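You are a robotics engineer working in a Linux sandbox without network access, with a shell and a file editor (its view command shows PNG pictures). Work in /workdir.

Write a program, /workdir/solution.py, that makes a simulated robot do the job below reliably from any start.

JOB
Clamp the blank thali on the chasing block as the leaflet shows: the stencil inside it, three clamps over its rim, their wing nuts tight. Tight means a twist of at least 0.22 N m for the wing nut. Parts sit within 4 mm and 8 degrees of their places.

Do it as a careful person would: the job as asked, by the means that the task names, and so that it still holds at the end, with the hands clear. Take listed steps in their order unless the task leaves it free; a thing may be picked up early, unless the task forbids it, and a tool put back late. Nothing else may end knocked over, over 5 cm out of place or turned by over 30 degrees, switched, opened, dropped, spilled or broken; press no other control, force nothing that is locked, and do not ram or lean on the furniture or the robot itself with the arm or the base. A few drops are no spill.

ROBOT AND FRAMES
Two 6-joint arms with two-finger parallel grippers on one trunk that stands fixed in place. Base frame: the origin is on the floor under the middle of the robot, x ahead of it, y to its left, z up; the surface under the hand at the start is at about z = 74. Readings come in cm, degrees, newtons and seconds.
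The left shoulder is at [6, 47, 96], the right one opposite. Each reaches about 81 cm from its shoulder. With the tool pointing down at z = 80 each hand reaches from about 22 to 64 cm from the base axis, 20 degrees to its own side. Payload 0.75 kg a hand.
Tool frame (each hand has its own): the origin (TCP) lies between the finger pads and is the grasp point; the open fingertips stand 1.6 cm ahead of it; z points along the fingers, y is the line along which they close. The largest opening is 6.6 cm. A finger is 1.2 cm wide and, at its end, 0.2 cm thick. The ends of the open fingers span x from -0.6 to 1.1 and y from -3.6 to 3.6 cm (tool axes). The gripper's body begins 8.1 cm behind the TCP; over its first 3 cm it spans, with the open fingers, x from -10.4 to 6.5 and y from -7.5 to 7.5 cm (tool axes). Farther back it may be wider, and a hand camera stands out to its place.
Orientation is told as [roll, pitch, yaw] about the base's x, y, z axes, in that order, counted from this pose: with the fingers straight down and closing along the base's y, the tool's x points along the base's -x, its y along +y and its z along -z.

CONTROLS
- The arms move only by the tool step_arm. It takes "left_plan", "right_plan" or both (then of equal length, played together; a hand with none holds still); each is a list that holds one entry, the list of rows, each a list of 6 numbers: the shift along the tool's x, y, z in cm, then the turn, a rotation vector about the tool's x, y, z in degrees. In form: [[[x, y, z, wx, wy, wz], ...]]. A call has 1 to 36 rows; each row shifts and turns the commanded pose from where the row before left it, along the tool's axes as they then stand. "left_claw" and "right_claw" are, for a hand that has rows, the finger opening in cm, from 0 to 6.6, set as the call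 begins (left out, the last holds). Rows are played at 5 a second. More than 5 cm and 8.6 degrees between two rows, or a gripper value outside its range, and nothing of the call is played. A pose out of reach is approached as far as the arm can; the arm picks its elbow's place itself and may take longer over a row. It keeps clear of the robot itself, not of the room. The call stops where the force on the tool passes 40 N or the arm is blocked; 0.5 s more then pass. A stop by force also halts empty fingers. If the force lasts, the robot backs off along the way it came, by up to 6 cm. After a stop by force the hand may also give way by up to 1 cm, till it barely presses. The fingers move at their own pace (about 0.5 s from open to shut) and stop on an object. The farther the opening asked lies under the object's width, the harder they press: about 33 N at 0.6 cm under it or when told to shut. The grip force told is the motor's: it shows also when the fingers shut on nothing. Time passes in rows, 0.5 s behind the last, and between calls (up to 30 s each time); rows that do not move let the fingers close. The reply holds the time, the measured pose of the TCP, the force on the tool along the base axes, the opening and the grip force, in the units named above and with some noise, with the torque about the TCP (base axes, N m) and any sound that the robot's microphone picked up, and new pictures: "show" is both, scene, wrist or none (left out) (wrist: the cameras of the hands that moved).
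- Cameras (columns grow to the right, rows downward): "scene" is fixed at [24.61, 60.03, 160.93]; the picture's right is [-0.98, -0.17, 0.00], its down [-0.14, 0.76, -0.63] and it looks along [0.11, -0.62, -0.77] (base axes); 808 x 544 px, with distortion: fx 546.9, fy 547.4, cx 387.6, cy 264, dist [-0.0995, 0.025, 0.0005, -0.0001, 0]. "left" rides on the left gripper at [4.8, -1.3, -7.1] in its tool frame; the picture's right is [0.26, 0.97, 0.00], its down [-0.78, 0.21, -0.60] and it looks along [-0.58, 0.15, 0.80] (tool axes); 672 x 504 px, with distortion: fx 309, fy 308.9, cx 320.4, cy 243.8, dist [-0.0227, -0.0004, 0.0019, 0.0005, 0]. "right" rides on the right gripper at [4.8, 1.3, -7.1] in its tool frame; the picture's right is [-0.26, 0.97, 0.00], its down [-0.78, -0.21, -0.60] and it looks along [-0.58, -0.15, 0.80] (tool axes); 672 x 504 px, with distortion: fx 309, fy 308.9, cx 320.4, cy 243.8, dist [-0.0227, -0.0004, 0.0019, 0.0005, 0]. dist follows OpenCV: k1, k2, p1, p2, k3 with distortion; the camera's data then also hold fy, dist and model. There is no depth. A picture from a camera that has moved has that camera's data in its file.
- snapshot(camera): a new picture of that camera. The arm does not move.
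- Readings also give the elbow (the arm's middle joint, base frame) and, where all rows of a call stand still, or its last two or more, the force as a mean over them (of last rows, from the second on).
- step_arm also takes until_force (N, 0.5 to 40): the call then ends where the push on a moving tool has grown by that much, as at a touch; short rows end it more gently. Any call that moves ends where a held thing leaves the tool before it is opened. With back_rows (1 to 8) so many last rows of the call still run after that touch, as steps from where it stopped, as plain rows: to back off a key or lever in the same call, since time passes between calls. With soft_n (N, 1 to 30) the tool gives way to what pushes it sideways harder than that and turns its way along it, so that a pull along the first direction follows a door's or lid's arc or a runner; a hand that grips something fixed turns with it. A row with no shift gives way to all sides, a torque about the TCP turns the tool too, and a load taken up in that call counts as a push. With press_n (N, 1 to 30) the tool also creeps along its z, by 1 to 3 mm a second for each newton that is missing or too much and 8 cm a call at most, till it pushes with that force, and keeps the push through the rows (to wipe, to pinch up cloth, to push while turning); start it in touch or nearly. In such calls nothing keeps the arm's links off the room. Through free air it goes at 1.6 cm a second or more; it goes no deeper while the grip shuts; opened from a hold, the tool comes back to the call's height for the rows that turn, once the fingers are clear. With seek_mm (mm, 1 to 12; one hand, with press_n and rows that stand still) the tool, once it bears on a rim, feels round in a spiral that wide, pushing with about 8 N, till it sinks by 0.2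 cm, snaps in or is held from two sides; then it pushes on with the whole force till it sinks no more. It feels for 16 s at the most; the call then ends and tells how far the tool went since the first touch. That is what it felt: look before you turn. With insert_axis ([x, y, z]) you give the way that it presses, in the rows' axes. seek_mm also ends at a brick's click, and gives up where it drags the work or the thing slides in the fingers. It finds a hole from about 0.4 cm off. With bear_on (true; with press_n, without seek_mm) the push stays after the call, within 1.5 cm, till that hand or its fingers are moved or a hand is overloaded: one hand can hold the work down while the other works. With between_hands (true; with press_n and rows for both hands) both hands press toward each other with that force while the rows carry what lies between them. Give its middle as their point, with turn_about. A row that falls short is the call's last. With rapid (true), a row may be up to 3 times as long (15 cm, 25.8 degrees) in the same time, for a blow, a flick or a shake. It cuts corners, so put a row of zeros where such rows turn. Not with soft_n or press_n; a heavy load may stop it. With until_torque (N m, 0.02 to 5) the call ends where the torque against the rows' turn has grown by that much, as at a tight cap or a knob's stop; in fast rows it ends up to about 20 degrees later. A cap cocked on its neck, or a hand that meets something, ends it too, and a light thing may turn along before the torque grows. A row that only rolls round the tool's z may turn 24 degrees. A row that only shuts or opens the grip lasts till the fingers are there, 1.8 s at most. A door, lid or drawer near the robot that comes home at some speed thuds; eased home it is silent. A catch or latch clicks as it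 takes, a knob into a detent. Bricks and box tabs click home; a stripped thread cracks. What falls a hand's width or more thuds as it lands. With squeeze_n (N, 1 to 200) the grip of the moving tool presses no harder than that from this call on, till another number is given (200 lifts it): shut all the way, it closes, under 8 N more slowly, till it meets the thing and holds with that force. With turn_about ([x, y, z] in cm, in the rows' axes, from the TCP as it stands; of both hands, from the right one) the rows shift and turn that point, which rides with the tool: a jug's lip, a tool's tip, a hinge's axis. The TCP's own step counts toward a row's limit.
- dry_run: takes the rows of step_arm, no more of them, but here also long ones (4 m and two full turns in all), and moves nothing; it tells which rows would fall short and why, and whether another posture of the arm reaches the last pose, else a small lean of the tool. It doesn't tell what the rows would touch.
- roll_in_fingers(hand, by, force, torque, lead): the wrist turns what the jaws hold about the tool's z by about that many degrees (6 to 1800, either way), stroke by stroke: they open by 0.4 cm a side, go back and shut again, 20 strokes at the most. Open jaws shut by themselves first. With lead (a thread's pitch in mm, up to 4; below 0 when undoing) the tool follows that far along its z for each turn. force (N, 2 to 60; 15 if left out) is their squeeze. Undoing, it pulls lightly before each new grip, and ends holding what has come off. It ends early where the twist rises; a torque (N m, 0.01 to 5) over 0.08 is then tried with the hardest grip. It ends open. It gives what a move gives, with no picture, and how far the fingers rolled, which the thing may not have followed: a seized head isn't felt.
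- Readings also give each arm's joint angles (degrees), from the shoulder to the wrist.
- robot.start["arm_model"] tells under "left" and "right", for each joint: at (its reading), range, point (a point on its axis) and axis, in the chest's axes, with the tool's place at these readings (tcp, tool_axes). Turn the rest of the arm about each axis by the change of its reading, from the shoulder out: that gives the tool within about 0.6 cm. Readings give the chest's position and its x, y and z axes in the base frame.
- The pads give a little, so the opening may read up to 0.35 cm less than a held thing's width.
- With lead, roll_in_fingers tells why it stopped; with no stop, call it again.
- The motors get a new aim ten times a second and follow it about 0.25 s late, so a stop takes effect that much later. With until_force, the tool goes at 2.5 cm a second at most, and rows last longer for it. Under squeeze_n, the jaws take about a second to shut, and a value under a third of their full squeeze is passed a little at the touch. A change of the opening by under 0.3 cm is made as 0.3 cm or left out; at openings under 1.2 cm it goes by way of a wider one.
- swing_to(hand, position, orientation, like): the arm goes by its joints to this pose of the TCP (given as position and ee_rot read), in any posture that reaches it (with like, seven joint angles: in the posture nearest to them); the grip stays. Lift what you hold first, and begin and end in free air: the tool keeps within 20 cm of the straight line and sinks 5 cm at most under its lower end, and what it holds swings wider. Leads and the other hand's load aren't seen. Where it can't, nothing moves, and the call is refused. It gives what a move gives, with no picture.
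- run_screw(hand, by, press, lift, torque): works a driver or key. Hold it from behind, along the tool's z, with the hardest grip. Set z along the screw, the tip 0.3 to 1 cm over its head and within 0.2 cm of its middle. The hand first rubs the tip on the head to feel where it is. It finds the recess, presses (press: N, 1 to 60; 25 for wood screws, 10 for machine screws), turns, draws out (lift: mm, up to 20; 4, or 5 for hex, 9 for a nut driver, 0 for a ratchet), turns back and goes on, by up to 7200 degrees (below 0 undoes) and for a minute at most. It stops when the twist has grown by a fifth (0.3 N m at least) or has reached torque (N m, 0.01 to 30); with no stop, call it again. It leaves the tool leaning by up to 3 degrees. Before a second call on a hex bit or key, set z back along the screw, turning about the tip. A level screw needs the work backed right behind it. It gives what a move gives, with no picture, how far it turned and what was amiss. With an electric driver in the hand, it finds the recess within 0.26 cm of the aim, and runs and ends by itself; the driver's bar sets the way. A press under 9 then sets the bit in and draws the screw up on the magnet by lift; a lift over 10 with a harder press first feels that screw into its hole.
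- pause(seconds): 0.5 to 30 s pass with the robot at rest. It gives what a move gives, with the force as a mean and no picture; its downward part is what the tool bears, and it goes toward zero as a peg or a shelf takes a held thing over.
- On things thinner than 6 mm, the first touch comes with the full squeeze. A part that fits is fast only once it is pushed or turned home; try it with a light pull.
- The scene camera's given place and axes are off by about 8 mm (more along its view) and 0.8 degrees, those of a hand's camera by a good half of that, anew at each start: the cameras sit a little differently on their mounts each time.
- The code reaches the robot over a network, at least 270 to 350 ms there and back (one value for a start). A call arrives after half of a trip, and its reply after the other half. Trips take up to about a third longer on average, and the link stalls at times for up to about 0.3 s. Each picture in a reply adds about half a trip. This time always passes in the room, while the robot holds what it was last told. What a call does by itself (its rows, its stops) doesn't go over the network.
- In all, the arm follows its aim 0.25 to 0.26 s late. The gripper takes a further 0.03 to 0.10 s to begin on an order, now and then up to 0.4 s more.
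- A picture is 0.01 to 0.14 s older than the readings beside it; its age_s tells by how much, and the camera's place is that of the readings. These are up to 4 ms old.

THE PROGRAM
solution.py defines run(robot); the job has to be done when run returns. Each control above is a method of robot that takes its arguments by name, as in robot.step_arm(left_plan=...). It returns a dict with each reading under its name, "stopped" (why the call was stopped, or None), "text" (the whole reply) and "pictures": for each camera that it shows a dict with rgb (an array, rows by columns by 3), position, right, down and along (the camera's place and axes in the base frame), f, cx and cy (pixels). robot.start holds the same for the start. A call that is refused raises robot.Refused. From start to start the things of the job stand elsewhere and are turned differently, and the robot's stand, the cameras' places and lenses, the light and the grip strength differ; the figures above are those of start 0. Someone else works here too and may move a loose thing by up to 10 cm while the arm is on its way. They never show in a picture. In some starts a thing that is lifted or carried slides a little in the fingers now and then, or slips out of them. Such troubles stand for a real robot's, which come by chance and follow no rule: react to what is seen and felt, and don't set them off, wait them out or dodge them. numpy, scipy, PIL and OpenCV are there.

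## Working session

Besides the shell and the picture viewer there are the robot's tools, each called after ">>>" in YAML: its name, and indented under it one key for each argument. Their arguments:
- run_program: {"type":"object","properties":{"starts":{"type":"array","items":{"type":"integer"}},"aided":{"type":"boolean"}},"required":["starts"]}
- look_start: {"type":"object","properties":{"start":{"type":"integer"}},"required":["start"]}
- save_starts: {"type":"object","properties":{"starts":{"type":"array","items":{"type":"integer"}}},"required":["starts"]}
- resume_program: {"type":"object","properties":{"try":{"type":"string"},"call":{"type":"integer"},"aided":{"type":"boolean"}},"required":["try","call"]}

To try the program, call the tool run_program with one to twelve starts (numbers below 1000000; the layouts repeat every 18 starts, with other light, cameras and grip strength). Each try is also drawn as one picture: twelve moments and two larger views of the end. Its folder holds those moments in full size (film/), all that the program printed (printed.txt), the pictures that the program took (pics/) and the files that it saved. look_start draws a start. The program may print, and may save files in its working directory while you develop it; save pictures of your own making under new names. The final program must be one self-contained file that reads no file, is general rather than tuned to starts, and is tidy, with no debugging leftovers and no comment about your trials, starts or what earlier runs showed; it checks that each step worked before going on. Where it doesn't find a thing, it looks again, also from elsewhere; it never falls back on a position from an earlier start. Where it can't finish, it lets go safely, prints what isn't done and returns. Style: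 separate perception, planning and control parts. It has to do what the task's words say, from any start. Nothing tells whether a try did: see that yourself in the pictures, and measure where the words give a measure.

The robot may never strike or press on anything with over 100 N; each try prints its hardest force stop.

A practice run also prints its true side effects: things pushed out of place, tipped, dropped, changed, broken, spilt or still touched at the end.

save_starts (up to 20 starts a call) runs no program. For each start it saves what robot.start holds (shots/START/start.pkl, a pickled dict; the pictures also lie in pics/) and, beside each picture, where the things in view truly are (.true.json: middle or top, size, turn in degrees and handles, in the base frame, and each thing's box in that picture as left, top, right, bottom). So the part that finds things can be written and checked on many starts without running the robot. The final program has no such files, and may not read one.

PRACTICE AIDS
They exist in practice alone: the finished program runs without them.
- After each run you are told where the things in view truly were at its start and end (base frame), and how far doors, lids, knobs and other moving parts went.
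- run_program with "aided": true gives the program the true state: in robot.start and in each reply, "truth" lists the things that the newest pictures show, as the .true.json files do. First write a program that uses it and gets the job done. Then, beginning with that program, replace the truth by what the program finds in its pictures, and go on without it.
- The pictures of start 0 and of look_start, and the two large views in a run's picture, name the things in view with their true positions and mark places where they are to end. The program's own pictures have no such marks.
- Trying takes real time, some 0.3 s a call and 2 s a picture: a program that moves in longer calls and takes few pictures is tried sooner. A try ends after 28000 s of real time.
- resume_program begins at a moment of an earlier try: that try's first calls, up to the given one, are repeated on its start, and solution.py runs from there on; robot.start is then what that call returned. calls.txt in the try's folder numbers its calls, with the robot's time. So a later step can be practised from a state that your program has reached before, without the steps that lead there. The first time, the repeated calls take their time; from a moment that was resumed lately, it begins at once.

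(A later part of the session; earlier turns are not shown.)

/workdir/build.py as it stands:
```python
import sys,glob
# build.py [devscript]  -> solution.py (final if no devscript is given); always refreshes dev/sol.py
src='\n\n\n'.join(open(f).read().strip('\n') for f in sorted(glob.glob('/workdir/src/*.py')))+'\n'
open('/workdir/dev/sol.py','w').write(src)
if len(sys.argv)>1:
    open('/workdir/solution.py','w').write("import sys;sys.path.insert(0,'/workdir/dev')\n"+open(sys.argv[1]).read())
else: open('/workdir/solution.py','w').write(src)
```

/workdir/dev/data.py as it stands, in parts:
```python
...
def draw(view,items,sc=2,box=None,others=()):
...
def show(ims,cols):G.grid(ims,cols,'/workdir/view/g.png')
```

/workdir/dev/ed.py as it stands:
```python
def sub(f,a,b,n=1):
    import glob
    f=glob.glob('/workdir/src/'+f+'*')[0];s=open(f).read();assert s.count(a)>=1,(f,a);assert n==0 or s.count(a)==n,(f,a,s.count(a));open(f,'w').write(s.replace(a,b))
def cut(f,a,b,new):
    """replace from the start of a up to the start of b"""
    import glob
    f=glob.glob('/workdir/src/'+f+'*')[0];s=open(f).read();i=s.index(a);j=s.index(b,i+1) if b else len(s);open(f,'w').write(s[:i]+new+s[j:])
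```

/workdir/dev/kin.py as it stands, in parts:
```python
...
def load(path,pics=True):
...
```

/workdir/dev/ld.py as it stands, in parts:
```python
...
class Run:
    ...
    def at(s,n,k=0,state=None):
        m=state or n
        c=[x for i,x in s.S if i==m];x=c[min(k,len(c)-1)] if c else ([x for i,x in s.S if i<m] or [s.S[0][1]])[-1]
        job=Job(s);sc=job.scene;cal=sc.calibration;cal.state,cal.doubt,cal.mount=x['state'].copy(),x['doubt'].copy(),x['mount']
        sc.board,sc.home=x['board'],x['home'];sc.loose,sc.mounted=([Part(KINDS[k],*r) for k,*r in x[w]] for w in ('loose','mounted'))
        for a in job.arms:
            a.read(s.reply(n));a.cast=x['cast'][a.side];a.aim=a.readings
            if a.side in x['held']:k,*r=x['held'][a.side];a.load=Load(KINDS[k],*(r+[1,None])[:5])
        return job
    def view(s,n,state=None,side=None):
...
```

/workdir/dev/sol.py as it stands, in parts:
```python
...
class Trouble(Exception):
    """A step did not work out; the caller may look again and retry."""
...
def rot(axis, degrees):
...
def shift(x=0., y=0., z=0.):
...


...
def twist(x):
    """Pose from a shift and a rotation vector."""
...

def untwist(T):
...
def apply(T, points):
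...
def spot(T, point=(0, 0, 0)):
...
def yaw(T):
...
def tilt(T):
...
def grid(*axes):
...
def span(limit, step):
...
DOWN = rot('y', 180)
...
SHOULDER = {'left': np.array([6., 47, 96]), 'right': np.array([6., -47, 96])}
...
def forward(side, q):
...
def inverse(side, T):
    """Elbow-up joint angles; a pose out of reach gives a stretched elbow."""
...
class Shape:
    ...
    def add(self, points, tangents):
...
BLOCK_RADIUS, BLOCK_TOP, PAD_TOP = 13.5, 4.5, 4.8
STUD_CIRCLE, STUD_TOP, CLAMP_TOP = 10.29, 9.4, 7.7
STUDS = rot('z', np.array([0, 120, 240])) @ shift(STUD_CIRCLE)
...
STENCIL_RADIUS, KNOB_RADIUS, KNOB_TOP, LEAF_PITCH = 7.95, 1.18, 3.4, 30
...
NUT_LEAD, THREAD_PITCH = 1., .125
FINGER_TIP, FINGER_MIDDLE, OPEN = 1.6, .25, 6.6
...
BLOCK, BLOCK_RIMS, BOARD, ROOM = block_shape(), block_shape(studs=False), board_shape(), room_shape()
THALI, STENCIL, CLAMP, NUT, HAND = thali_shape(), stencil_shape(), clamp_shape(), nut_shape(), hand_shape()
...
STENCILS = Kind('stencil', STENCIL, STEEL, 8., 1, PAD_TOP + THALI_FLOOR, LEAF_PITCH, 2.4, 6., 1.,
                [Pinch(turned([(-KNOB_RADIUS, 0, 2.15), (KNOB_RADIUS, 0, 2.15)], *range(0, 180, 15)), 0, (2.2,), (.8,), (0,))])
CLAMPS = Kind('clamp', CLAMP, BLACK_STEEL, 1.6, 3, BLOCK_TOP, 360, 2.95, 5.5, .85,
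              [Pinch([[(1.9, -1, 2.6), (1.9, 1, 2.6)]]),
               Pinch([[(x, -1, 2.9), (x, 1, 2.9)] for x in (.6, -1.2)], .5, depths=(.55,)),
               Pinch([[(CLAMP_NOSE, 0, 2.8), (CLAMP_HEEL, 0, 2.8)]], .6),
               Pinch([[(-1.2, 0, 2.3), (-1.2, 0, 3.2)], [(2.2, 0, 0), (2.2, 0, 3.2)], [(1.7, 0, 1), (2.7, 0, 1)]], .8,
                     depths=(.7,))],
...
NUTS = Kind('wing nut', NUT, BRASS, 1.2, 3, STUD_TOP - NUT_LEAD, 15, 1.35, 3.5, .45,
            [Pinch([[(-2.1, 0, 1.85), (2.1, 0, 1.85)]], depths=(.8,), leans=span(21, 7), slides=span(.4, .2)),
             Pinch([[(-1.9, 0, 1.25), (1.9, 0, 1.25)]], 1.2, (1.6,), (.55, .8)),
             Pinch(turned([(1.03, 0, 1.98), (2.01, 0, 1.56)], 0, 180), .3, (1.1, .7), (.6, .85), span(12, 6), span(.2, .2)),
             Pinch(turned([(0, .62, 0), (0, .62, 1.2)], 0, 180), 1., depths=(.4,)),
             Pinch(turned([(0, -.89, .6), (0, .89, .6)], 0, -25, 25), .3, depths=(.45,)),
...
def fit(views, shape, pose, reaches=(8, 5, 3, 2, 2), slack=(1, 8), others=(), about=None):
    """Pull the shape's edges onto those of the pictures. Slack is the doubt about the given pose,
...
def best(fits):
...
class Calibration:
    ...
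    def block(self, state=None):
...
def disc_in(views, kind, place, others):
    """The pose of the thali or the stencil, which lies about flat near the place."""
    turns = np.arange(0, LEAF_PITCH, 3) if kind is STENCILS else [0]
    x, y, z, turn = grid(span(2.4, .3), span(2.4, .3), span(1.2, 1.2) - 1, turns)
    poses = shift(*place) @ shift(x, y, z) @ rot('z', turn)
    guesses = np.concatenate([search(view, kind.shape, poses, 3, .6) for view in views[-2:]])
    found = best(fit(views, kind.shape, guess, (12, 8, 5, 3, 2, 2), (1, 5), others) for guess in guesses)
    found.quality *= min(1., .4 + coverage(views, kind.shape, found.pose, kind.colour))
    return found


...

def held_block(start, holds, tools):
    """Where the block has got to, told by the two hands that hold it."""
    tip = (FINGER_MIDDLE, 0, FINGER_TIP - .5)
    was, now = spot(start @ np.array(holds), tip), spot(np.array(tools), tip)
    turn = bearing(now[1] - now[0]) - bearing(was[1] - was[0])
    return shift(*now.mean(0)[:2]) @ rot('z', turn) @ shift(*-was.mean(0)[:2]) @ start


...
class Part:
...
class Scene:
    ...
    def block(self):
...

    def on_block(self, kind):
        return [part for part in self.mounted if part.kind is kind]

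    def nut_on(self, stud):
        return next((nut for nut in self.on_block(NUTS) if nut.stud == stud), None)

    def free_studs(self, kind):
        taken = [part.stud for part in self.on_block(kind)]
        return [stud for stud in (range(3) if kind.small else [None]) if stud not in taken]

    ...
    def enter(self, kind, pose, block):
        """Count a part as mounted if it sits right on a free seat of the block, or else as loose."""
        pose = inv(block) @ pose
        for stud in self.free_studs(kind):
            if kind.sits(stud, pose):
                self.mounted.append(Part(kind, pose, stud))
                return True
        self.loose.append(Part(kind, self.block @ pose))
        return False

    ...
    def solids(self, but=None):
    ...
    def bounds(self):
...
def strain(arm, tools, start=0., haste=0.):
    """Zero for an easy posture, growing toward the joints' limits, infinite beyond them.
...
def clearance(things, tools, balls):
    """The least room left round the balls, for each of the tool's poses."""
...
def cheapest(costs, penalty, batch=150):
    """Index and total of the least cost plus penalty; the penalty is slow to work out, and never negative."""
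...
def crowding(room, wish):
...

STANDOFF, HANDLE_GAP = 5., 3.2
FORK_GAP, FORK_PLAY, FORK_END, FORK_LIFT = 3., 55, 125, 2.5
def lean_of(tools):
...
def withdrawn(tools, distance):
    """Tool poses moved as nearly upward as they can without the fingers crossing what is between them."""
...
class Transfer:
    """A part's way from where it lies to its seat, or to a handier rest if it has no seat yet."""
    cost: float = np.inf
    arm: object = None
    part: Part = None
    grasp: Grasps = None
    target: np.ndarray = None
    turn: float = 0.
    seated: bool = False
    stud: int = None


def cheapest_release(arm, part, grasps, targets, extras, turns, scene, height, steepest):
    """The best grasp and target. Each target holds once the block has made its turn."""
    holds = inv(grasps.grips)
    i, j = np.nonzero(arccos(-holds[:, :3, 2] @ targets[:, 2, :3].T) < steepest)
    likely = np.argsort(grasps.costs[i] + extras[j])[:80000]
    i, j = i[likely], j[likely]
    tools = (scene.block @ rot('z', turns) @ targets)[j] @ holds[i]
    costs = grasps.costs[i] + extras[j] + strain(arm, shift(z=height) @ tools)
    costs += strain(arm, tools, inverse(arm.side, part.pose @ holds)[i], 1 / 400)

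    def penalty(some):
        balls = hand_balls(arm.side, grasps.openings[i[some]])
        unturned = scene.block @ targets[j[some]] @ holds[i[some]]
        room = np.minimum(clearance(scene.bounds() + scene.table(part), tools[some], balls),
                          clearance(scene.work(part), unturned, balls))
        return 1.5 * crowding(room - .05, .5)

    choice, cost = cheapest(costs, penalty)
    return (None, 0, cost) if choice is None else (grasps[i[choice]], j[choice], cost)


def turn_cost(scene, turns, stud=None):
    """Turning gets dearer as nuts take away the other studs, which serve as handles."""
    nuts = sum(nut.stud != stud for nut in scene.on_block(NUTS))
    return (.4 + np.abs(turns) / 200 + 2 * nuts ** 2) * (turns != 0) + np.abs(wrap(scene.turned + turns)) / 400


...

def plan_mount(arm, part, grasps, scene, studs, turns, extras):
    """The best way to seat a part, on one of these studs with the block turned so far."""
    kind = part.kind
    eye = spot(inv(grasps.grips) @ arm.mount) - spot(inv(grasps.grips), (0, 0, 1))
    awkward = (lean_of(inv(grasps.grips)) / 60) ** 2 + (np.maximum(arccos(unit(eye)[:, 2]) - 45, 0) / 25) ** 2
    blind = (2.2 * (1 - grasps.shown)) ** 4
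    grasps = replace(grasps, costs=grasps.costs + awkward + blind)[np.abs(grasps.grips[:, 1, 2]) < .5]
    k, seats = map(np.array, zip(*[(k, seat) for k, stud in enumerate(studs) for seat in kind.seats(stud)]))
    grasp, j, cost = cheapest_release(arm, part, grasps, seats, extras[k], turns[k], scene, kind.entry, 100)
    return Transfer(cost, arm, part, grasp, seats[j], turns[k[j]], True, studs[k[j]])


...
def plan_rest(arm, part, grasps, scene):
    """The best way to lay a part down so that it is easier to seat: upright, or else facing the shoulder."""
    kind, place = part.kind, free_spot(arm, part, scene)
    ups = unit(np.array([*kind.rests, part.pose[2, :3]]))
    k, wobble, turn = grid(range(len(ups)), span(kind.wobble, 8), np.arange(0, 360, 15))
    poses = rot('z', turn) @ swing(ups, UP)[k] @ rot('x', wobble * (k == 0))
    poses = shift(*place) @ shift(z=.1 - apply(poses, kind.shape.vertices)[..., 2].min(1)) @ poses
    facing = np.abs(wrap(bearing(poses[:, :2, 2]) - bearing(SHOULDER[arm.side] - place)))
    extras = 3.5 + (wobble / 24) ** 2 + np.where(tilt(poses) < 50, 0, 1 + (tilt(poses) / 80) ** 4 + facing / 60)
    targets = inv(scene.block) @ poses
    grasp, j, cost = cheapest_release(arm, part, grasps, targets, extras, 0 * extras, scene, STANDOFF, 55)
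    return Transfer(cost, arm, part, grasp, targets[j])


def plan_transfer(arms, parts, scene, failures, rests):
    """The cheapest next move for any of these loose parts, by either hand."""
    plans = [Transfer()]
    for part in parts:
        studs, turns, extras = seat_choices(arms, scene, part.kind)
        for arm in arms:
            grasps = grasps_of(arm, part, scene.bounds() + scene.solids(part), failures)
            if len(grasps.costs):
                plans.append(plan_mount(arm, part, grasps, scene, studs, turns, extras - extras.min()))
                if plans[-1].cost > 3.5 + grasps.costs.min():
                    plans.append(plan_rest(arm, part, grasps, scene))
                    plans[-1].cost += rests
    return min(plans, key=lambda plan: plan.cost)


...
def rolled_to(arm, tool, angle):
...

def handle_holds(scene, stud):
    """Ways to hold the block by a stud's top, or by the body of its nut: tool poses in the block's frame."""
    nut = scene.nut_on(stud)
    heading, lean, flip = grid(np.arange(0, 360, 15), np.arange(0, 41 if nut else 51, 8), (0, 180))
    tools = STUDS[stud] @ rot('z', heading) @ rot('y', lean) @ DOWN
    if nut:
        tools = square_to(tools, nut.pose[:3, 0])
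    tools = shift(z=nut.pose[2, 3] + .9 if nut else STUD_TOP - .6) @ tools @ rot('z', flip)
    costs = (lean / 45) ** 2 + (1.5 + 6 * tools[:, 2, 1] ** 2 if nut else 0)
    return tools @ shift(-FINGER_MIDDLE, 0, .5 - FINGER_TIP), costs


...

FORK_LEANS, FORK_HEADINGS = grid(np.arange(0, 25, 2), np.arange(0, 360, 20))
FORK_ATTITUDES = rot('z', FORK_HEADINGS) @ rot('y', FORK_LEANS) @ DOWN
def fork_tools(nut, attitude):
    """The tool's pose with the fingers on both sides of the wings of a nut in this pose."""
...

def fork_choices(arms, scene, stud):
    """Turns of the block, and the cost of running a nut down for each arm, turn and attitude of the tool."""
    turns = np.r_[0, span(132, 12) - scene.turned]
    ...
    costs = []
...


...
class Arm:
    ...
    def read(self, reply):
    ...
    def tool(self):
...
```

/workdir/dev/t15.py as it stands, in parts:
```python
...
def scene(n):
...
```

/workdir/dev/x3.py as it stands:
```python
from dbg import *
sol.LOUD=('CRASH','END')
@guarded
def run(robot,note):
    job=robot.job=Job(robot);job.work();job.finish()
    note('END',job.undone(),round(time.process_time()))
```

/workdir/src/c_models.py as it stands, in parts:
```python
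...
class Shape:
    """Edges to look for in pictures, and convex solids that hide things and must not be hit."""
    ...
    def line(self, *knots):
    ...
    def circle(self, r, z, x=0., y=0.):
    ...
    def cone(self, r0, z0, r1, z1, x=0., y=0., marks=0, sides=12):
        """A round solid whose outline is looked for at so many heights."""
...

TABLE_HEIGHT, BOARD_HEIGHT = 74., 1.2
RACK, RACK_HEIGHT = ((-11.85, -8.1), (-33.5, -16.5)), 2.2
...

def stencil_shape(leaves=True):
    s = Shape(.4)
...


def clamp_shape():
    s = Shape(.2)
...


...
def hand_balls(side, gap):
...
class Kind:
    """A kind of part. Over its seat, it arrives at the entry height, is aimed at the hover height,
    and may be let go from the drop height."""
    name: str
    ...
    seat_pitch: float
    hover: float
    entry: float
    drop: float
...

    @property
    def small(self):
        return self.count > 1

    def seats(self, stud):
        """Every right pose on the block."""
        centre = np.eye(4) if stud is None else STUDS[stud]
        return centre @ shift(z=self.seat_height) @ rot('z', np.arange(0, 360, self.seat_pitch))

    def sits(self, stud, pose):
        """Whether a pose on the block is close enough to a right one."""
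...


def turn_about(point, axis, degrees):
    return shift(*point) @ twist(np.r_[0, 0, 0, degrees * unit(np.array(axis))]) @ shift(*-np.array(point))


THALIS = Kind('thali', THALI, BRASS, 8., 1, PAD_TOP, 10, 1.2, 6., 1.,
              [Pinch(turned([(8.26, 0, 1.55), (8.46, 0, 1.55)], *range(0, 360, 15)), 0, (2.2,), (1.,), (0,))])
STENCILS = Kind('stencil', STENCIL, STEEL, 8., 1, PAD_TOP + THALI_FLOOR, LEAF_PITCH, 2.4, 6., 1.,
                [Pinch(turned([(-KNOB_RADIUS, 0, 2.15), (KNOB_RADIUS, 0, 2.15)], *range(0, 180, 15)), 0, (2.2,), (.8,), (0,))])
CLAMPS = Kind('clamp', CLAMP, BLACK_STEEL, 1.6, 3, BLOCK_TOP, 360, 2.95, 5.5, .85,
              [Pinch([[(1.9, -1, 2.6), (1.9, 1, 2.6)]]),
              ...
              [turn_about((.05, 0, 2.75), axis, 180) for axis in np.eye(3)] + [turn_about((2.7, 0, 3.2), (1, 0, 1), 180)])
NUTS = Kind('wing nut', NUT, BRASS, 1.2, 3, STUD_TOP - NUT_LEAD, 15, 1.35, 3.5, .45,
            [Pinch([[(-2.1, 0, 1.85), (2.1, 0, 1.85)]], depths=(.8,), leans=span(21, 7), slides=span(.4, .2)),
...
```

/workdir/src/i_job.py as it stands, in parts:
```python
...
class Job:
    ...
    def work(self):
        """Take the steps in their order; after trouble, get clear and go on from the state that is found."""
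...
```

View /workdir/view/g.png

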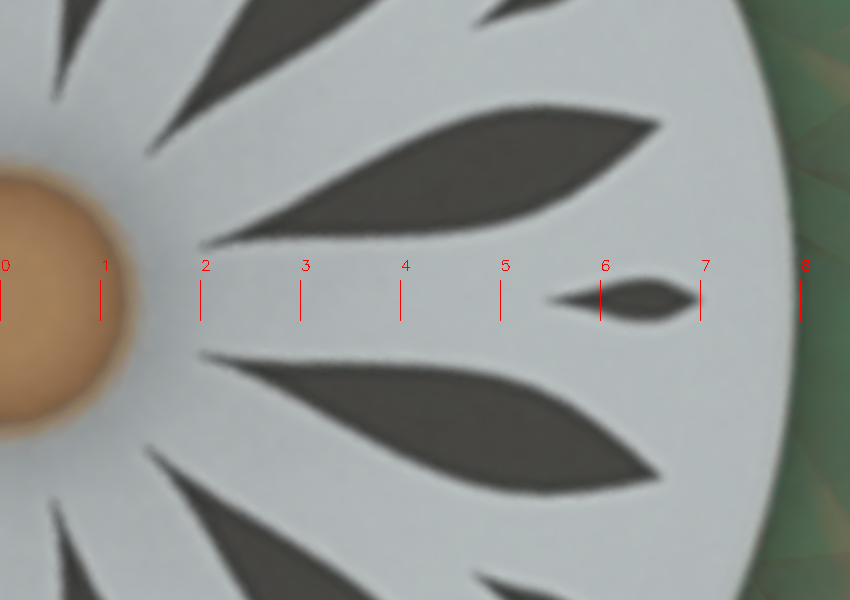

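```bash
cd /workdir/dev && cat > e1.py <<'E'
from ed import *
cut('c','def stencil_shape','def clamp_shape','''def stencil_shape():
    """The stencil's x runs along a small leaf; the leaflet shows one of those in line with each clamp."""
    s = Shape(.4)
    s.circle(STENCIL_RADIUS, .15)
    s.cone(STENCIL_RADIUS, 0, STENCIL_RADIUS, .15, sides=24)
    s.cone(.75, .15, .75, 1.4)
    s.cone(KNOB_RADIUS, 1.4, KNOB_RADIUS, 2.85, marks=8)
    s.cone(KNOB_RADIUS, 2.85, .7, KNOB_TOP)
    small = [(5.6, 0), (6.45, .22), (7, 0)]
    large = [(2.4, 0), (3.5, .3), (4.5, .5), (5.3, .57), (6.1, .35), (6.92, 0)]
    for k, leaf in enumerate([small, large] * (360 // LEAF_PITCH)):
        for sign in (-1, 1):
            s.line(*apply(rot('z', k * LEAF_PITCH / 2), np.array([(x, sign * y, .15) for x, y in leaf])))
    return s


''')
sub('c','''TABLE_HEIGHT, BOARD_HEIGHT = 74., 1.2''','''def together(things):
    """One shape made of several (shape, pose) things, in the frame of the first."""
    s = Shape()
    for shape, pose in things:
        T = inv(things[0][1]) @ pose
        s.add(apply(T, shape.points), shape.tangents @ T[:3, :3].T)
        s.solids += [apply(T, solid) for solid in shape.solids]
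        s.cones += [(*spot(T, (x, y, z))[:2], r, spot(T, (x, y, z))[2], slope) for x, y, r, z, slope in shape.cones]
    return s


TABLE_HEIGHT, BOARD_HEIGHT = 74., 1.2''')
sub('e','''    found = best(fit(views, kind.shape, guess, (12, 8, 5, 3, 2, 2), (1, 5), others) for guess in guesses)
''','''    found = best(fit(views, kind.shape, guess, (12, 8, 5, 3, 2, 2), (1, 5), others) for guess in guesses)
    found = best([found, fit(views, kind.shape, found.pose @ rot('z', LEAF_PITCH / 2), (6, 4, 3, 2, 2), (1, 5), others)])
''')
E
python3 e1.py; cd ..; python3 build.py dev/x3.py; cd dev
python3 - <<'E'
s=open('ld.py').read()
s=s.replace("        for a in job.arms:\n","        if int(s.dir.split('/')[-1][:3])<=25:\n            for p in sc.loose+sc.mounted:\n                if p.kind is STENCILS:p.pose=p.pose@rot('z',15)\n        for a in job.arms:\n")
open('ld.py','w').write(s)
E
cat > t25.py <<'E'
from ld import *
import re,time
def notes(r,key):
    return [l.split() for l in open(r.dir+'/notes.txt') if l.split()[1]==key]
if __name__=='__main__':
  for g in sys.argv[1:]:
    r=Run(g);print(g)
    A=[int(l[0]) for l in notes(r,'aim')];Lw={int(l[0]) for l in notes(r,'lower')}
    for n in A:
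        if n+1 not in Lw:continue
        j=r.at(n,k=9);sc=j.scene;arm=[a for a in j.arms if a.load][0];kind=arm.load.kind
        if not kind.small:continue
        v=j.rig.view(arm);held=arm.tool@arm.load.pose
        k=np.argmin([norm((spot(sc.block@S)-spot(held))[:2]) for S in STUDS]);seat=kind.seats(k)[0];H=[(kind.shape,held)]
        old=fit([v],BLOCK,sc.block,(5,3,2,2),(.06,.15),sc.work()[1:]+H,sc.block@seat)
        t0=time.time();W=together(sc.work())
        c=best(fit([v],W,sc.block,re_,(.4,1),H,sc.block@seat) for re_ in ((14,10,7,4,3,2),(5,3,2)))
        near=[p for p in sc.mounted if p.stud==k]
        N=together([(BLOCK,sc.block)]+[(p.kind.shape,sc.block@STUDS[k]@shift(z=BLOCK_TOP)@rot('z',yaw(inv(STUDS[k])@p.pose))) for p in near])
        oth=[(p.kind.shape,c.pose@p.pose) for p in sc.mounted if p not in near]+H
        f=fit([v],N,c.pose,(5,3,2,2),(.1,.15),oth,c.pose@seat)
        m=n+1
        while m+1 in Lw:m+=1
        a2=[a for a in r.at(m,state=n,k=9).arms if a.side==arm.side][0];end=a2.tool@arm.load.pose
        d=lambda F:spot(end)-spot(F.pose@seat)
        print(n,kind.name[:5],f'old {old.quality:.2f} {old.count}',d(old),f'all {c.quality:.2f} {c.count}',d(c)[:2],f'fine {f.quality:.2f} {f.count}',d(f),f'{time.time()-t0:.1f}')
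E
python3 t25.py 025_start27 025_start2 025_start12
```

```text
025_start27
130 clamp old 0.64 86 [0.   0.02 0.04] all 0.79 264 [-0.02  0.03] fine 0.62 86 [-0.03  0.03  0.03] 0.2
152 clamp old 0.66 106 [ 0.05 -0.04 -0.02] all 0.82 282 [ 0.04 -0.03] fine 0.66 106 [ 0.05 -0.03  0.05] 0.1
187 clamp old 0.78 79 [-0.04 -0.03 -0.11] all 0.80 530 [-0.06 -0.  ] fine 0.81 80 [-0.03  0.01 -0.01] 0.2
265 wing  old 0.77 54 [0.07 0.07 0.06] all 0.74 282 [0.01 0.02] fine 0.68 163 [0.04 0.   0.13] 0.2
429 wing  old 0.72 62 [ 0.02 -0.02  0.06] all 0.76 578 [-0.07 -0.08] fine 0.60 165 [ 0.01 -0.03  0.02] 0.2
573 wing  old 0.32 32 [ 0.22 -0.21  1.1 ] all 0.57 197 [ 0.4  -0.13] fine 0.63 183 [ 0.47 -0.19  1.21] 0.2
592 wing  old 0.28 29 [-0.05 -0.3   1.01] all 0.58 191 [-0.02 -0.48] fine 0.75 182 [ 0.15 -0.37  0.96] 0.2
606 wing  old 0.37 32 [ 0.1  -0.34  1.04] all 0.61 199 [ 0.28 -0.25] fine 0.62 184 [ 0.34 -0.27  1.15] 0.2
621 wing  old 0.34 25 [ 0.1  -0.38  1.  ] all 0.58 196 [ 0.28 -0.28] fine 0.64 180 [ 0.34 -0.32  1.13] 0.2
637 wing  old 0.39 32 [ 0.14 -0.34  1.01] all 0.63 200 [ 0.33 -0.23] fine 0.67 183 [ 0.39 -0.28  1.12] 0.2
650 wing  old 0.34 25 [ 0.1  -0.31  1.01] all 0.57 196 [ 0.21 -0.15] fine 0.62 180 [ 0.28 -0.19  1.14] 0.2
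729 wing  old 0.60 70 [-0.02 -0.    0.12] all 0.72 777 [-0.08 -0.01] fine 0.72 222 [-0.03 -0.06  0.13] 0.2
025_start2
143 clamp old 0.70 130 [0.19 0.13 0.07] all 0.80 267 [0.19 0.13] fine 0.71 130 [0.19 0.13 0.06] 0.1
143 clamp old 0.70 130 [0.19 0.13 0.07] all 0.80 267 [0.19 0.13] fine 0.71 130 [0.19 0.13 0.06] 0.1
143 clamp old 0.70 130 [0.19 0.13 0.07] all 0.80 267 [0.19 0.13] fine 0.71 130 [0.19 0.13 0.06] 0.1
179 clamp old 0.70 129 [0.15 0.05 0.05] all 0.76 284 [0.16 0.04] fine 0.72 129 [0.15 0.03 0.  ] 0.1
236 clamp old 0.84 48 [0.21 0.14 2.44] all 0.76 167 [0.2  0.21] fine 0.83 46 [0.21 0.2  2.42] 0.1
256 clamp old 0.85 46 [ 0.11 -0.04  0.6 ] all 0.76 157 [0.12 0.04] fine 0.84 47 [0.12 0.04 0.59] 0.1
309 clamp old 0.70 128 [ 0.06 -0.08  0.07] all 0.77 291 [ 0.06 -0.09] fine 0.72 128 [ 0.06 -0.08  0.06] 0.1
333 wing  old 0.73 169 [-0.    0.01  0.06] all 0.73 1012 [-0.02 -0.03] fine 0.77 312 [-0.    0.03  0.02] 0.2
641 wing  old 0.66 44 [-0.04  0.04  0.12] all 0.76 194 [-0.04  0.11] fine 0.75 193 [-0.03  0.06  0.15] 0.2
827 wing  old 0.82 55 [-0.1  -0.15  0.06] all 0.68 314 [ 0.15 -0.35] fine 0.57 151 [ 0.18 -0.37  0.1 ] 0.2
854 wing  old 0.68 38 [0.28 0.04 0.63] all 0.69 402 [ 0.67 -0.25] fine 0.57 181 [ 0.66 -0.27  0.57] 0.2
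869 wing  old 0.72 39 [ 0.04 -0.01  0.03] all 0.72 416 [ 0.12 -0.08] fine 0.60 167 [ 0.09 -0.08 -0.01] 0.2
025_start12
109 clamp old 0.71 137 [0.07 0.02 0.11] all 0.78 276 [0.08 0.04] fine 0.71 138 [0.08 0.02 0.09] 0.1
132 clamp old 0.56 51 [ 0.08 -0.05  0.14] all 0.69 107 [ 0.04 -0.06] fine 0.57 53 [ 0.05 -0.06  0.13] 0.1
195 clamp old 0.70 54 [-0.07 -0.02  0.1 ] all 0.87 253 [-0.04 -0.02] fine 0.71 51 [-0.04 -0.02  0.12] 0.1
240 wing  old 0.68 32 [ 0.41 -0.2   1.06] all 0.86 527 [ 0.44 -0.21] fine 0.77 129 [ 0.39 -0.21  1.09] 0.2
257 wing  old 0.69 32 [ 0.2  -0.25  1.02] all 0.85 541 [ 0.22 -0.25] fine 0.78 131 [ 0.16 -0.25  1.05] 0.2
275 wing  old 0.69 38 [ 0.23 -0.23  0.98] all 0.85 567 [ 0.27 -0.23] fine 0.74 126 [ 0.25 -0.24  0.98] 0.2
294 wing  old 0.65 32 [-0.02 -0.    0.05] all 0.83 563 [-0. -0.] fine 0.71 116 [ 0.02 -0.02  0.04] 0.2
547 wing  old 0.58 53 [-0.08 -0.02  0.09] all 0.63 289 [-0.07 -0.03] fine 0.50 144 [-0.08 -0.11  0.16] 0.2
697 wing  old 0.63 35 [ 0.13 -0.2   1.04] all 0.79 161 [ 0.15 -0.28] fine 0.63 152 [ 0.14 -0.25  0.95] 0.2
715 wing  old 0.62 30 [ 0.01 -0.08  0.05] all 0.78 153 [ 0.03 -0.16] fine 0.64 136 [-0.   -0.15 -0.04] 0.2
```

```bash
cd /workdir/dev && cat > t26.py <<'E'
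from t25 import *
ims=[]
for g,n in (('025_start2',827),('025_start2',854),('025_start27',573)):
    r=Run(g);j=r.at(n,k=9);sc=j.scene;arm=[a for a in j.arms if a.load][0];kind=arm.load.kind
    v=j.rig.view(arm);held=arm.tool@arm.load.pose
    k=np.argmin([norm((spot(sc.block@S)-spot(held))[:2]) for S in STUDS]);seat=kind.seats(k)[0];H=[(kind.shape,held)]
    old=fit([v],BLOCK,sc.block,(5,3,2,2),(.06,.15),sc.work()[1:]+H,sc.block@seat)
    W=together(sc.work())
    c=best(fit([v],W,sc.block,re_,(.4,1),H,sc.block@seat) for re_ in ((14,10,7,4,3,2),(5,3,2)))
    print([untwist(inv(STUDS[k])@p.pose) for p in sc.mounted if p.stud==k],untwist(inv(old.pose@seat)@c.pose@seat))
    for F in (old,c):ims.append(draw(v,[(W,F.pose)],2,(spot(sc.block@seat),130)))
show(ims,2)
E
python3 t26.py
```

```text
[array([ 0.02,  0.06,  4.46,  0.2 , -0.53, -0.49])] [-0.02 -0.31 -0.03  0.22 -0.28 -1.64]
[array([ 0.02,  0.06,  4.46,  0.2 , -0.53, -0.49])] [-0.03 -0.48  0.03 -0.24 -0.12 -2.83]
[array([-0.03, -0.06,  4.42,  0.26,  0.38,  0.2 ])] [ 0.16 -0.12 -0.06  1.87  0.21 -0.26]
```

View /workdir/view/g.png

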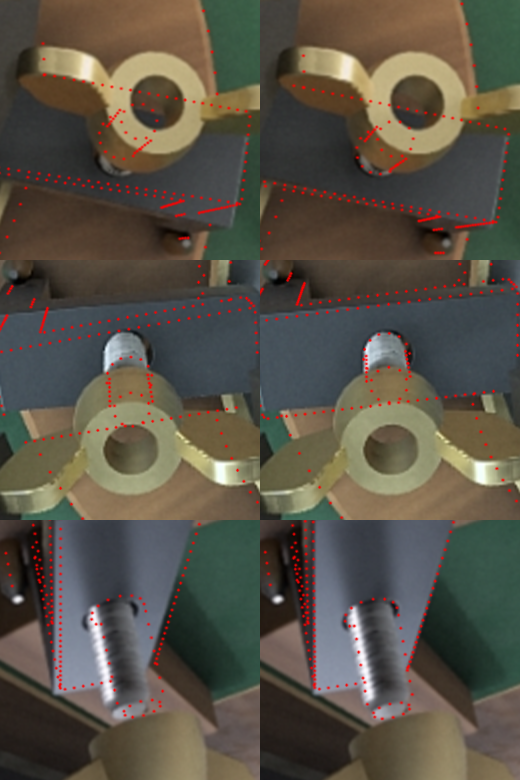

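```bash
cd /workdir/dev && cat > t26.py <<'E'
from t25 import *
ims=[]
for g,ns in (('025_start27',(566,573,583,590,592,600,606,621,637,650)),('025_start12',(240,257,275,294,697,715))):
  r=Run(g);ref=None
  for n in ns:
    j=r.at(n,k=9);sc=j.scene;arm=[a for a in j.arms if a.load][0];kind=arm.load.kind
    v=j.rig.view(arm);held=arm.tool@arm.load.pose
    k=np.argmin([norm((spot(sc.block@S)-spot(held))[:2]) for S in STUDS]);seat=kind.seats(k)[0];H=[(kind.shape,held)]
    if ref is None or n==697:ref=spot(sc.block@seat)
    W=together(sc.work())
    c=best(fit([v],W,sc.block,re_,(.4,1),H,sc.block@seat) for re_ in ((14,10,7,4,3,2),(5,3,2)))
    near=[p for p in sc.mounted if p.stud==k]
    N=together([(BLOCK,sc.block)]+[(p.kind.shape,sc.block@STUDS[k]@shift(z=BLOCK_TOP)@rot('z',yaw(inv(STUDS[k])@p.pose))) for p in near])
    oth=[(p.kind.shape,c.pose@p.pose) for p in sc.mounted if p not in near]+H
    out=f'{n} {c.quality:.2f} {spot(c.pose@seat)-ref}'
    for start,sl,rs in ((c.pose,(.1,.15),(5,3,2,2)),(c.pose,(.2,.5),(7,5,3,2,2)),(shift(*(spot(c.pose@seat)-spot(sc.block@seat)))@sc.block,((.2,.2,.1),(.2,.2,1.5)),(7,5,3,2,2))):
        f=fit([v],N,start,rs,sl,oth,c.pose@seat);out+=f' | {f.quality:.2f} {spot(f.pose@seat)-ref}'
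    print(out)
    if n in(573,592,621,650):ims+=[draw(v,[(N,f.pose),H[0]],2,(spot(sc.block@seat),200))]
show(ims,4)
E
python3 t26.py
```

```text
566 0.68 [-0.19 -0.1  -0.03] | 0.62 [-0.23 -0.05 -0.02] | 0.64 [-0.18  0.04  0.03] | 0.73 [-0.2  -0.04 -0.01]
573 0.57 [-0.19 -0.09 -0.02] | 0.63 [-0.26 -0.04 -0.07] | 0.67 [-0.25 -0.04 -0.07] | 0.80 [-0.22  0.03  0.  ]
583 0.59 [-0.2  -0.1  -0.02] | 0.63 [-0.27 -0.08 -0.1 ] | 0.63 [-0.27 -0.1  -0.11] | 0.80 [-0.22  0.01 -0.  ]
590 0.53 [-0.18 -0.15 -0.07] | 0.66 [-0.23 -0.04 -0.08] | 0.70 [-0.23 -0.02 -0.06] | 0.79 [-0.21  0.01 -0.02]
592 0.58 [-0.    0.17  0.09] | 0.75 [-0.17  0.06  0.06] | 0.79 [-0.19  0.01  0.03] | 0.79 [-0.19  0.02  0.03]
600 0.55 [-0.17 -0.15 -0.04] | 0.62 [-0.23 -0.1  -0.1 ] | 0.62 [-0.23 -0.09 -0.1 ] | 0.79 [-0.2 -0.  -0. ]
606 0.61 [-0.15 -0.1  -0.02] | 0.62 [-0.22 -0.08 -0.1 ] | 0.62 [-0.22 -0.09 -0.11] | 0.80 [-0.18 -0.    0.  ]
621 0.58 [-0.15 -0.11 -0.03] | 0.64 [-0.22 -0.08 -0.1 ] | 0.64 [-0.22 -0.08 -0.11] | 0.80 [-0.18  0.01 -0.01]
637 0.63 [-0.15 -0.13 -0.02] | 0.67 [-0.21 -0.09 -0.08] | 0.67 [-0.21 -0.08 -0.08] | 0.80 [-0.18  0.    0.01]
650 0.57 [-0.15 -0.16 -0.04] | 0.62 [-0.22 -0.12 -0.11] | 0.62 [-0.22 -0.13 -0.12] | 0.81 [-0.18 -0.03 -0.02]
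240 0.86 [-0.02  0.01  0.09] | 0.77 [0.03 0.02 0.02] | 0.78 [ 0.05  0.01 -0.  ] | 0.77 [0.04 0.02 0.01]
257 0.85 [-0.01  0.02  0.1 ] | 0.78 [0.04 0.02 0.02] | 0.79 [0.06 0.02 0.  ] | 0.78 [0.05 0.02 0.01]
275 0.85 [-0.02  0.02  0.1 ] | 0.74 [-0.    0.03  0.04] | 0.75 [0.06 0.02 0.  ] | 0.74 [0.02 0.03 0.03]
294 0.83 [-0.01  0.    0.1 ] | 0.71 [-0.03  0.02  0.07] | 0.72 [ 0.07 -0.    0.01] | 0.72 [-0.02  0.02  0.06]
697 0.79 [-0.14  0.07  0.17] | 0.63 [-0.12  0.04  0.1 ] | 0.66 [-0.11  0.    0.06] | 0.67 [-0.07 -0.08 -0.  ]
715 0.78 [-0.15  0.06  0.18] | 0.64 [-0.11  0.05  0.1 ] | 0.70 [-0.11 -0.03  0.06] | 0.70 [-0.08 -0.09  0.02]
```

View /workdir/view/g.png

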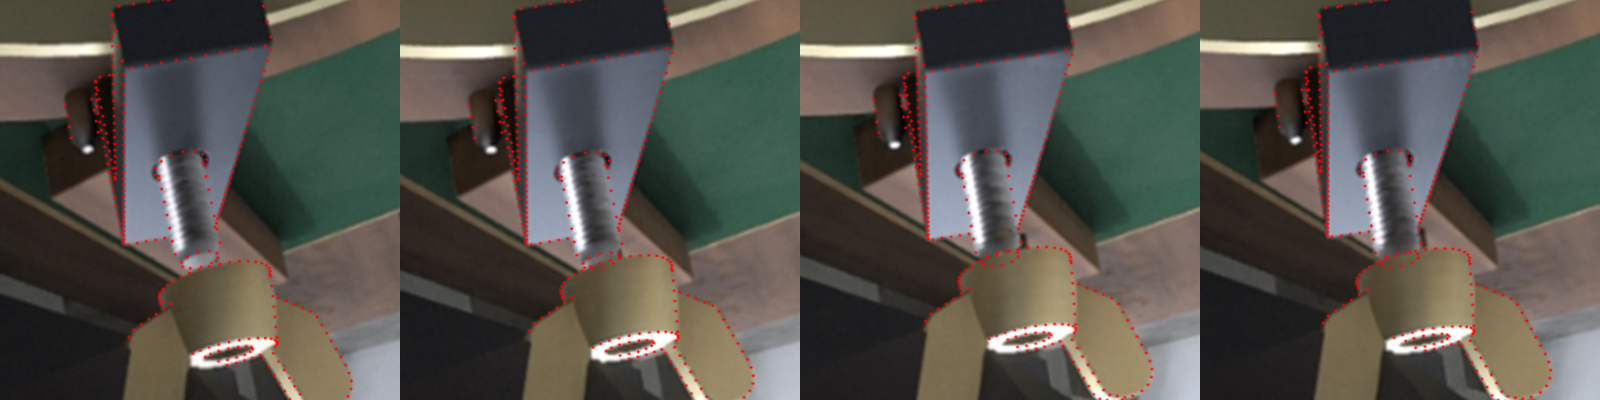

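```bash
cd /workdir/dev && cat > e2.py <<'E'
from ed import *
# ---- models
sub('c','''    """A kind of part. Over its seat, it arrives at the entry height, is aimed at the hover height,
    and may be let go from the drop height."""''','''    """A kind of part. Over its seat, it arrives at the entry height, meets its guides at the contact height,
    and may be let go from the drop height."""''')
sub('c','    hover: float\n','    contact: float\n')
sub('c','PAD_TOP, 10, 1.2, 6., 1.,','PAD_TOP, 10, .6, 6., 1.,')
sub('c','LEAF_PITCH, 2.4, 6., 1.,','LEAF_PITCH, 1.7, 6., 1.,')
sub('c','360, 2.95, 5.5, .85,','360, 2.6, 5.5, .85,')
sub('c','15, 1.35, 3.5, .45,','15, NUT_LEAD, 3.5, .45,')
cut('c','    def sits(','def turn_about','''    def seated(self, stud, pose):
        """A pose on the block with the errors of seeing taken out, or None if it is not a right one."""
        off, nut = inv(self.seats(stud)) @ pose, self.seat_height > CLAMP_TOP
        x, y, z = spot(off[0])
        square = self.seat_pitch < LEAF_PITCH or np.abs(yaw(off)).min() < 5
        if not square or np.hypot(x, y) > .28 + .05 * self.small or z > .35 + .25 * nut or tilt(off[0]) > 4 + 6 * nut:
            return None
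        return self.seats(stud)[0] @ (shift(z=z * nut) if self.small else shift(x, y, min(z, .1))) @ rot('z', yaw(off[0]))


''')
# ---- finding
sub('e','''            if kind.sits(stud, pose):
                self.mounted.append(Part(kind, pose, stud))
''','''            if (seated := kind.seated(stud, pose)) is not None:
                self.mounted.append(Part(kind, seated, stud))
''')
cut('e','    @property\n    def turned','    def on_block','''    @property
    def astray(self):
        """Whether the block stands too far from its own place to be left there."""
        if self.board is None:
            return False
        off = inv(self.home) @ self.block
        return abs(yaw(off)) > 23 or norm(off[:2, 3]) > 3.8

''')
cut('e','    def nut_on','    def free_studs','')
sub('e','''def held_block(''','''def work_in(view, scene, guess, hiding=(), slack=(.6, 2), about=None):
    """The block's pose near the guess. All that it carries helps to find it; the clamps also help to measure it."""
    rough, work = ((.6, .6, .25), (.3, .3, 2)) if scene.mounted else slack, together(scene.work())
    guess = best(fit([view], work, guess, reaches, rough, hiding, about) for reaches in ((14, 10, 7, 4, 3, 2), (5, 3, 2))).pose
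    firm = together([(BLOCK, guess)] + [(CLAMP, guess @ clamp.pose) for clamp in scene.on_block(CLAMPS)])
    others = [(part.kind.shape, guess @ part.pose) for part in scene.mounted if part.kind is not CLAMPS]
    return fit([view], firm, guess, (6, 4, 3, 2, 2), slack, others + list(hiding), about)


def held_block(''')
# ---- tasks
sub('g','''    turn: float = 0.
''','''    stance: np.ndarray = None
''')
sub('g','targets, extras, turns, scene, height, steepest):\n    """The best grasp and target. Each target holds once the block has made its turn."""',
 'targets, extras, stances, scene, height, steepest):\n    """The best grasp and target. Each target is in the block\'s frame, with the block in its stance."""')
sub('g',"(scene.block @ rot('z', turns) @ targets)[j]","(stances @ targets)[j]")
sub('g',"unturned = ","unmoved = ");sub('g',"unturned, balls","unmoved, balls")
cut('g','def turn_cost','def plan_mount','''def stances_of(scene, turns, reach=0.):
    """Poses for the block: its present one, then its own place turned, and drawn aside where there is room."""
    turn, x, y = grid(turns, *([np.array([0, -.5, -1]) * reach, np.array([0, -.7, .7]) * reach] if reach else [0, 0]))
    stances = shift(x, y) @ scene.home @ rot('z', turn)
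    things = [apply(scene.board, BOARD.points[BOARD.points[:, 2] > .5])] + [apply(p.pose, p.kind.shape.vertices) for p in scene.loose]
    room = norm(spot(stances)[:, None, :2] - np.concatenate(things)[:, :2], axis=-1).min(1)
    return np.r_[[scene.block], stances[(room > BLOCK_RADIUS + 1) | (np.hypot(x, y) == 0)]]


def way_length(start, stances):
    way = untwist(inv(start) @ stances)
    return np.abs(way[..., 5]) / 200 + norm(way[..., :2], axis=-1) / 15


def moving_cost(scene, stances):
    there = way_length(scene.block, stances)
    return .4 * (there > 1e-3) + there + way_length(scene.home, stances) / 2


def return_cost(scene, stances, stud):
    """How hard it is to bring the block home from these stances by the two other studs."""
    way = np.linspace(0, 1, 5)[:, None, None] * untwist(inv(scene.home) @ stances)
    handles = spot((scene.home @ twist(way))[:, :, None] @ np.delete(STUDS, stud, 0))
    left, right = (np.maximum(norm((handles - place)[..., :2], axis=-1) - HANDLE_REACH, 0) for place in SHOULDER.values())
    return ((left ** 2 + right[..., ::-1] ** 2).min(-1)).max(0) / 8


def last_stance(arms, scene):
    """Where to leave the block, close to its own place, before two nuts leave it without handles."""
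    stances = stances_of(scene, span(15, 5), 2.)
    costs = sum(fork_costs(arms, stances, stud).min((0, 2)) for stud in scene.free_studs(NUTS))
    costs += moving_cost(scene, stances) + 25 * way_length(scene.home, stances) ** 2
    costs[0] += np.inf if scene.astray else -1
    return stances[costs.argmin()]


def seat_choices(arms, scene, kind):
    """The studs, the block's stances and their costs for the next part. The first nut goes on the stud
    that is hardest to reach, while the other two can still serve as handles."""
    studs = np.array(scene.free_studs(kind))
    if kind is NUTS and len(studs) == 3:
        stud = max(studs, key=lambda k: min(norm(spot(scene.home @ STUDS[k]) - place) for place in SHOULDER.values()))
        stances, costs = fork_choices(arms, scene, stud)
        costs = costs.min((0, 2))
        some = np.argsort(costs)[:16]
        return np.full(len(some), stud), stances[some], costs[some]
    stances = stances_of(scene, span(180, 15)) if kind is CLAMPS else np.array([scene.block])
    if kind is NUTS and len(studs) == 2:
        stances = np.array([last_stance(arms, scene)])
    i, j = grid(range(len(studs)), range(len(stances)))
    return studs[i], stances[j], moving_cost(scene, stances)[j]


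''')
sub('g','''def plan_mount(arm, part, grasps, scene, studs, turns, extras):
    """The best way to seat a part, on one of these studs with the block turned so far."""''','''def plan_mount(arm, part, grasps, scene, studs, stances, extras):
    """The best way to seat a part, on one of these studs with the block in the matching stance."""''')
sub('g','extras[k], turns[k], scene','extras[k], stances[k], scene')
sub('g','seats[j], turns[k[j]], True','seats[j], stances[k[j]], True')
sub('g','extras, 0 * extras, scene','extras, scene.block, scene')
sub('g','return Transfer(cost, arm, part, grasp, targets[j])','return Transfer(cost, arm, part, grasp, targets[j], scene.block)')
sub('g','''def plan_transfer(arms, parts, scene, failures, rests):
    """The cheapest next move for any of these loose parts, by either hand."""
    plans = [Transfer()]
    for part in parts:
        studs, turns, extras = seat_choices(arms, scene, part.kind)
''','''def plan_transfer(arms, kind, scene, failures, rests):
    """The cheapest next move for any loose part of this kind, by either hand."""
    plans = [Transfer()]
    studs, stances, extras = seat_choices(arms, scene, kind)
    for part in [part for part in scene.loose if part.kind is kind]:
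''')
sub('g','studs, turns, extras - extras.min()','studs, stances, extras - extras.min()')
cut('g','def handle_holds','FORK_LEANS,','''def handle_holds(stud):
    """Ways to hold the block by a stud's top, as tool poses in the block's frame, and their costs."""
    heading, lean, flip = grid(np.arange(0, 360, 15), np.arange(0, 51, 8), (0, 180))
    tools = STUDS[stud] @ shift(z=STUD_TOP - .6) @ rot('z', heading) @ rot('y', lean) @ DOWN @ rot('z', flip)
    return tools @ shift(-FINGER_MIDDLE, 0, .5 - FINGER_TIP), (lean / 45) ** 2


def plan_stroke(arms, scene, goal):
    """How far toward the goal both hands can carry the block in one go, and how they hold it (in its frame)."""
    way = untwist(inv(scene.block) @ goal)
    shares = np.linspace(0, 1, int(abs(way[5]) / 5) + 2)[:25]
    blocks = scene.block @ twist(shares[:, None] * way)
    options = {}
    for stud in scene.free_studs(NUTS):
        holds, costs = handle_holds(stud)
        for arm in arms:
            tools = blocks[:, None] @ holds
            stretch = np.maximum(68 - inverse(arm.side, tools)[..., 2], 0) / 18
            along = np.maximum.accumulate(strain(arm, tools) + strain(arm, withdrawn(tools, STANDOFF)) + stretch ** 2 + costs)
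            some = np.isfinite(along[1])
            if some.any():
                along[:, some] += crowding(clearance(scene.solids()[1:], tools[0, some], hand_balls(arm.side, HANDLE_GAP)) + .3, .5)
                options[arm, stud] = holds, along
    gains = .05 * abs(way[5]) * shares + (shares == 1)
    ways = [(options[left][1][n].min() + options[right][1][n].min() - gains[n], n, left, right)
            for n in range(1, len(shares)) for left in options for right in options
            if left[0] is arms[0] and right[0] is arms[1] and left[1] != right[1] and (shares[n] * abs(way[5]) > 14 or shares[n] == 1)]
    for _, n, left, right in sorted(ways, key=lambda way: way[0]):
        (holds, costs), (others, other_costs) = options[left], options[right]
        pairs = [(*cheapest(other_costs[n] + costs[n, i], lambda some: crowding(clearance(
            [(HAND, holds[i])], others[some], hand_balls(arms[1].side, OPEN)) - 1, 3)), i) for i in np.argsort(costs[n])[:8]]
        j, total, i = min(pairs, key=lambda pair: pair[1])
        if np.isfinite(total):
            return blocks[n], [holds[i], others[j]]
    raise Trouble('the hands cannot turn the block')


''')
cut('g','def fork_choices',None,'''def fork_costs(arms, stances, stud):
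    """The cost of running a nut down, for each arm, stance of the block and attitude of the tool."""
    tools = fork_tools((stances @ STUDS[stud] @ shift(z=CLAMP_TOP))[:, None], FORK_ATTITUDES)
    costs = []
    for arm in arms:
        unrolled = forward(arm.side, inverse(arm.side, tools) * (1, 1, 1, 1, 1, 0))
        costs.append(strain(arm, unrolled) + strain(arm, shift(z=STANDOFF) @ unrolled))
    return np.array(costs) + (FORK_LEANS / 9) ** 2


def fork_choices(arms, scene, stud):
    """The stances in which this stud's nut may be run down, and the costs with the block's moves counted in."""
    if any(nut.stud != stud for nut in scene.on_block(NUTS)):
        return np.array([scene.block]), fork_costs(arms, np.array([scene.block]), stud)
    stances = stances_of(scene, span(108, 12), 4.)
    return stances, fork_costs(arms, stances, stud) + (moving_cost(scene, stances) + return_cost(scene, stances, stud))[:, None]


def plan_fork(arms, scene, nut):
    """Which hand runs a nut down, the block's stance for that, and the tool's attitude."""
    stances, costs = fork_choices(arms, scene, nut.stud)
    costs[:, 1:] += 1.5

    def hemmed(index):
        hand, i, k = np.unravel_index(index, costs.shape)
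        tool = fork_tools(stances[i] @ STUDS[nut.stud] @ shift(z=CLAMP_TOP), FORK_ATTITUDES[k])
        sweep = rolled_to(arms[hand], tool, span(FORK_END, 25))
        things = scene.bounds() + [(p.kind.shape, stances[i] @ p.pose) for p in scene.mounted if p is not nut]
        return crowding(clearance(things, sweep, hand_balls(arms[hand].side, FORK_GAP)[8:]).min() + .2, .6)

    choice, _ = cheapest(costs.ravel(), lambda some: np.array([hemmed(index) for index in some]), 10)
    if choice is None:
        raise Trouble('no hand can turn that nut')
    hand, i, k = np.unravel_index(choice, costs.shape)
    return arms[hand], stances[i], FORK_ATTITUDES[k]
''')
sub('g','STANDOFF, HANDLE_GAP = 5., 3.2','STANDOFF, HANDLE_GAP, HANDLE_REACH = 5., 3.2, 66.')
E
python3 e2.py; cd ..; python3 build.py dev/x3.py; cd dev; cat t15.py | head -30
cat > t27.py <<'E'
from ld import *
j=Run('025_start0').at(100);arm=j.arms[0];holds,costs=handle_holds(0)
for d in range(54,78,2):
    b=shift(*(SHOULDER['left'][:2]+d*np.array([.75,-.661])),75.2)@inv(STUDS[0]);t=b@holds
    el=inverse('left',t)[:,2];c=strain(arm,t)+strain(arm,withdrawn(t,5))+(np.maximum(68-el,0)/18)**2+costs;i=c.argmin();print(d,c[i].round(2),lean_of(t[i]).round(),el[i].round())
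E
python3 t27.py
```

```text
from data import *
import time,sys
from types import SimpleNamespace as NS
res=pickle.load(open('parts0.pkl','rb'))[0]+pickle.load(open('parts1.pkl','rb'))[0]
K={'wing nut':NUTS,'step clamp':CLAMPS}
def scene(n):
    run=[r[0] for r in res if r[0].endswith(str(n))][0]
    state,mount,shots,TR=pickle.load(open(run+'/shots.pkl','rb'));cal=Calibration();cal.state=state;cal.mount=mount
    R=[r for r in res if r[0]==run];sc=Scene(cal);sc.board=R[0][4];sc.home=sc.block
    arms=[NS(side=s,offsets=cal.offsets(s),mount=cal.camera_on_tool(s)) for s in SIDES]
    sc.loose=[Part(k,shift(*p[:2],75.2)) for k,p in zip((THALIS,STENCILS),R[0][6])]+[Part(K[r[1]],grounded(K[r[1]].shape,r[3],[(TABLE,r[4]),(BOARD,r[4])])) for r in R]
    return sc,arms,run
if __name__=='__main__':
  ims=[]
  for n in sorted({r[0][-2:] for r in res}):
    sc,arms,run=scene(n)
    for p in sc.loose[2:]:
        c=min([np.inf]+[x for a in arms for x in grasps_of(a,p,sc.bounds()+sc.solids(p),[]).costs])
        if c>1.5:
            print(n,p.kind.name,round(c,1),p.middle,'board',spot(inv(sc.board),p.middle),'tilt',tilt(p.pose).round(),'x',p.pose[:3,0],'low',apply(inv(sc.board)@p.pose,p.kind.shape.vertices)[:,2].min().round(2))
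            cal,V,TR,E=loadrun(run);v=[v for v in V if isinstance(v.tag,tuple) and norm(spot(E,v.tag[1])-p.middle)<1][1]
            ims.append(draw(v,[(p.kind.shape,p.pose)],1.3,(p.middle,170)))
  show(ims,6)
54 0.03 8.0 70.0
56 0.06 8.0 65.0
58 0.13 16.0 69.0
60 0.28 24.0 71.0
62 0.32 24.0 64.0
64 0.51 32.0 67.0
66 0.75 32.0 59.0
68 1.08 40.0 60.0
70 1.71 40.0 52.0
72 2.5 48.0 53.0
74 5.49 48.0 41.0
76 inf 0.0 11.0
```

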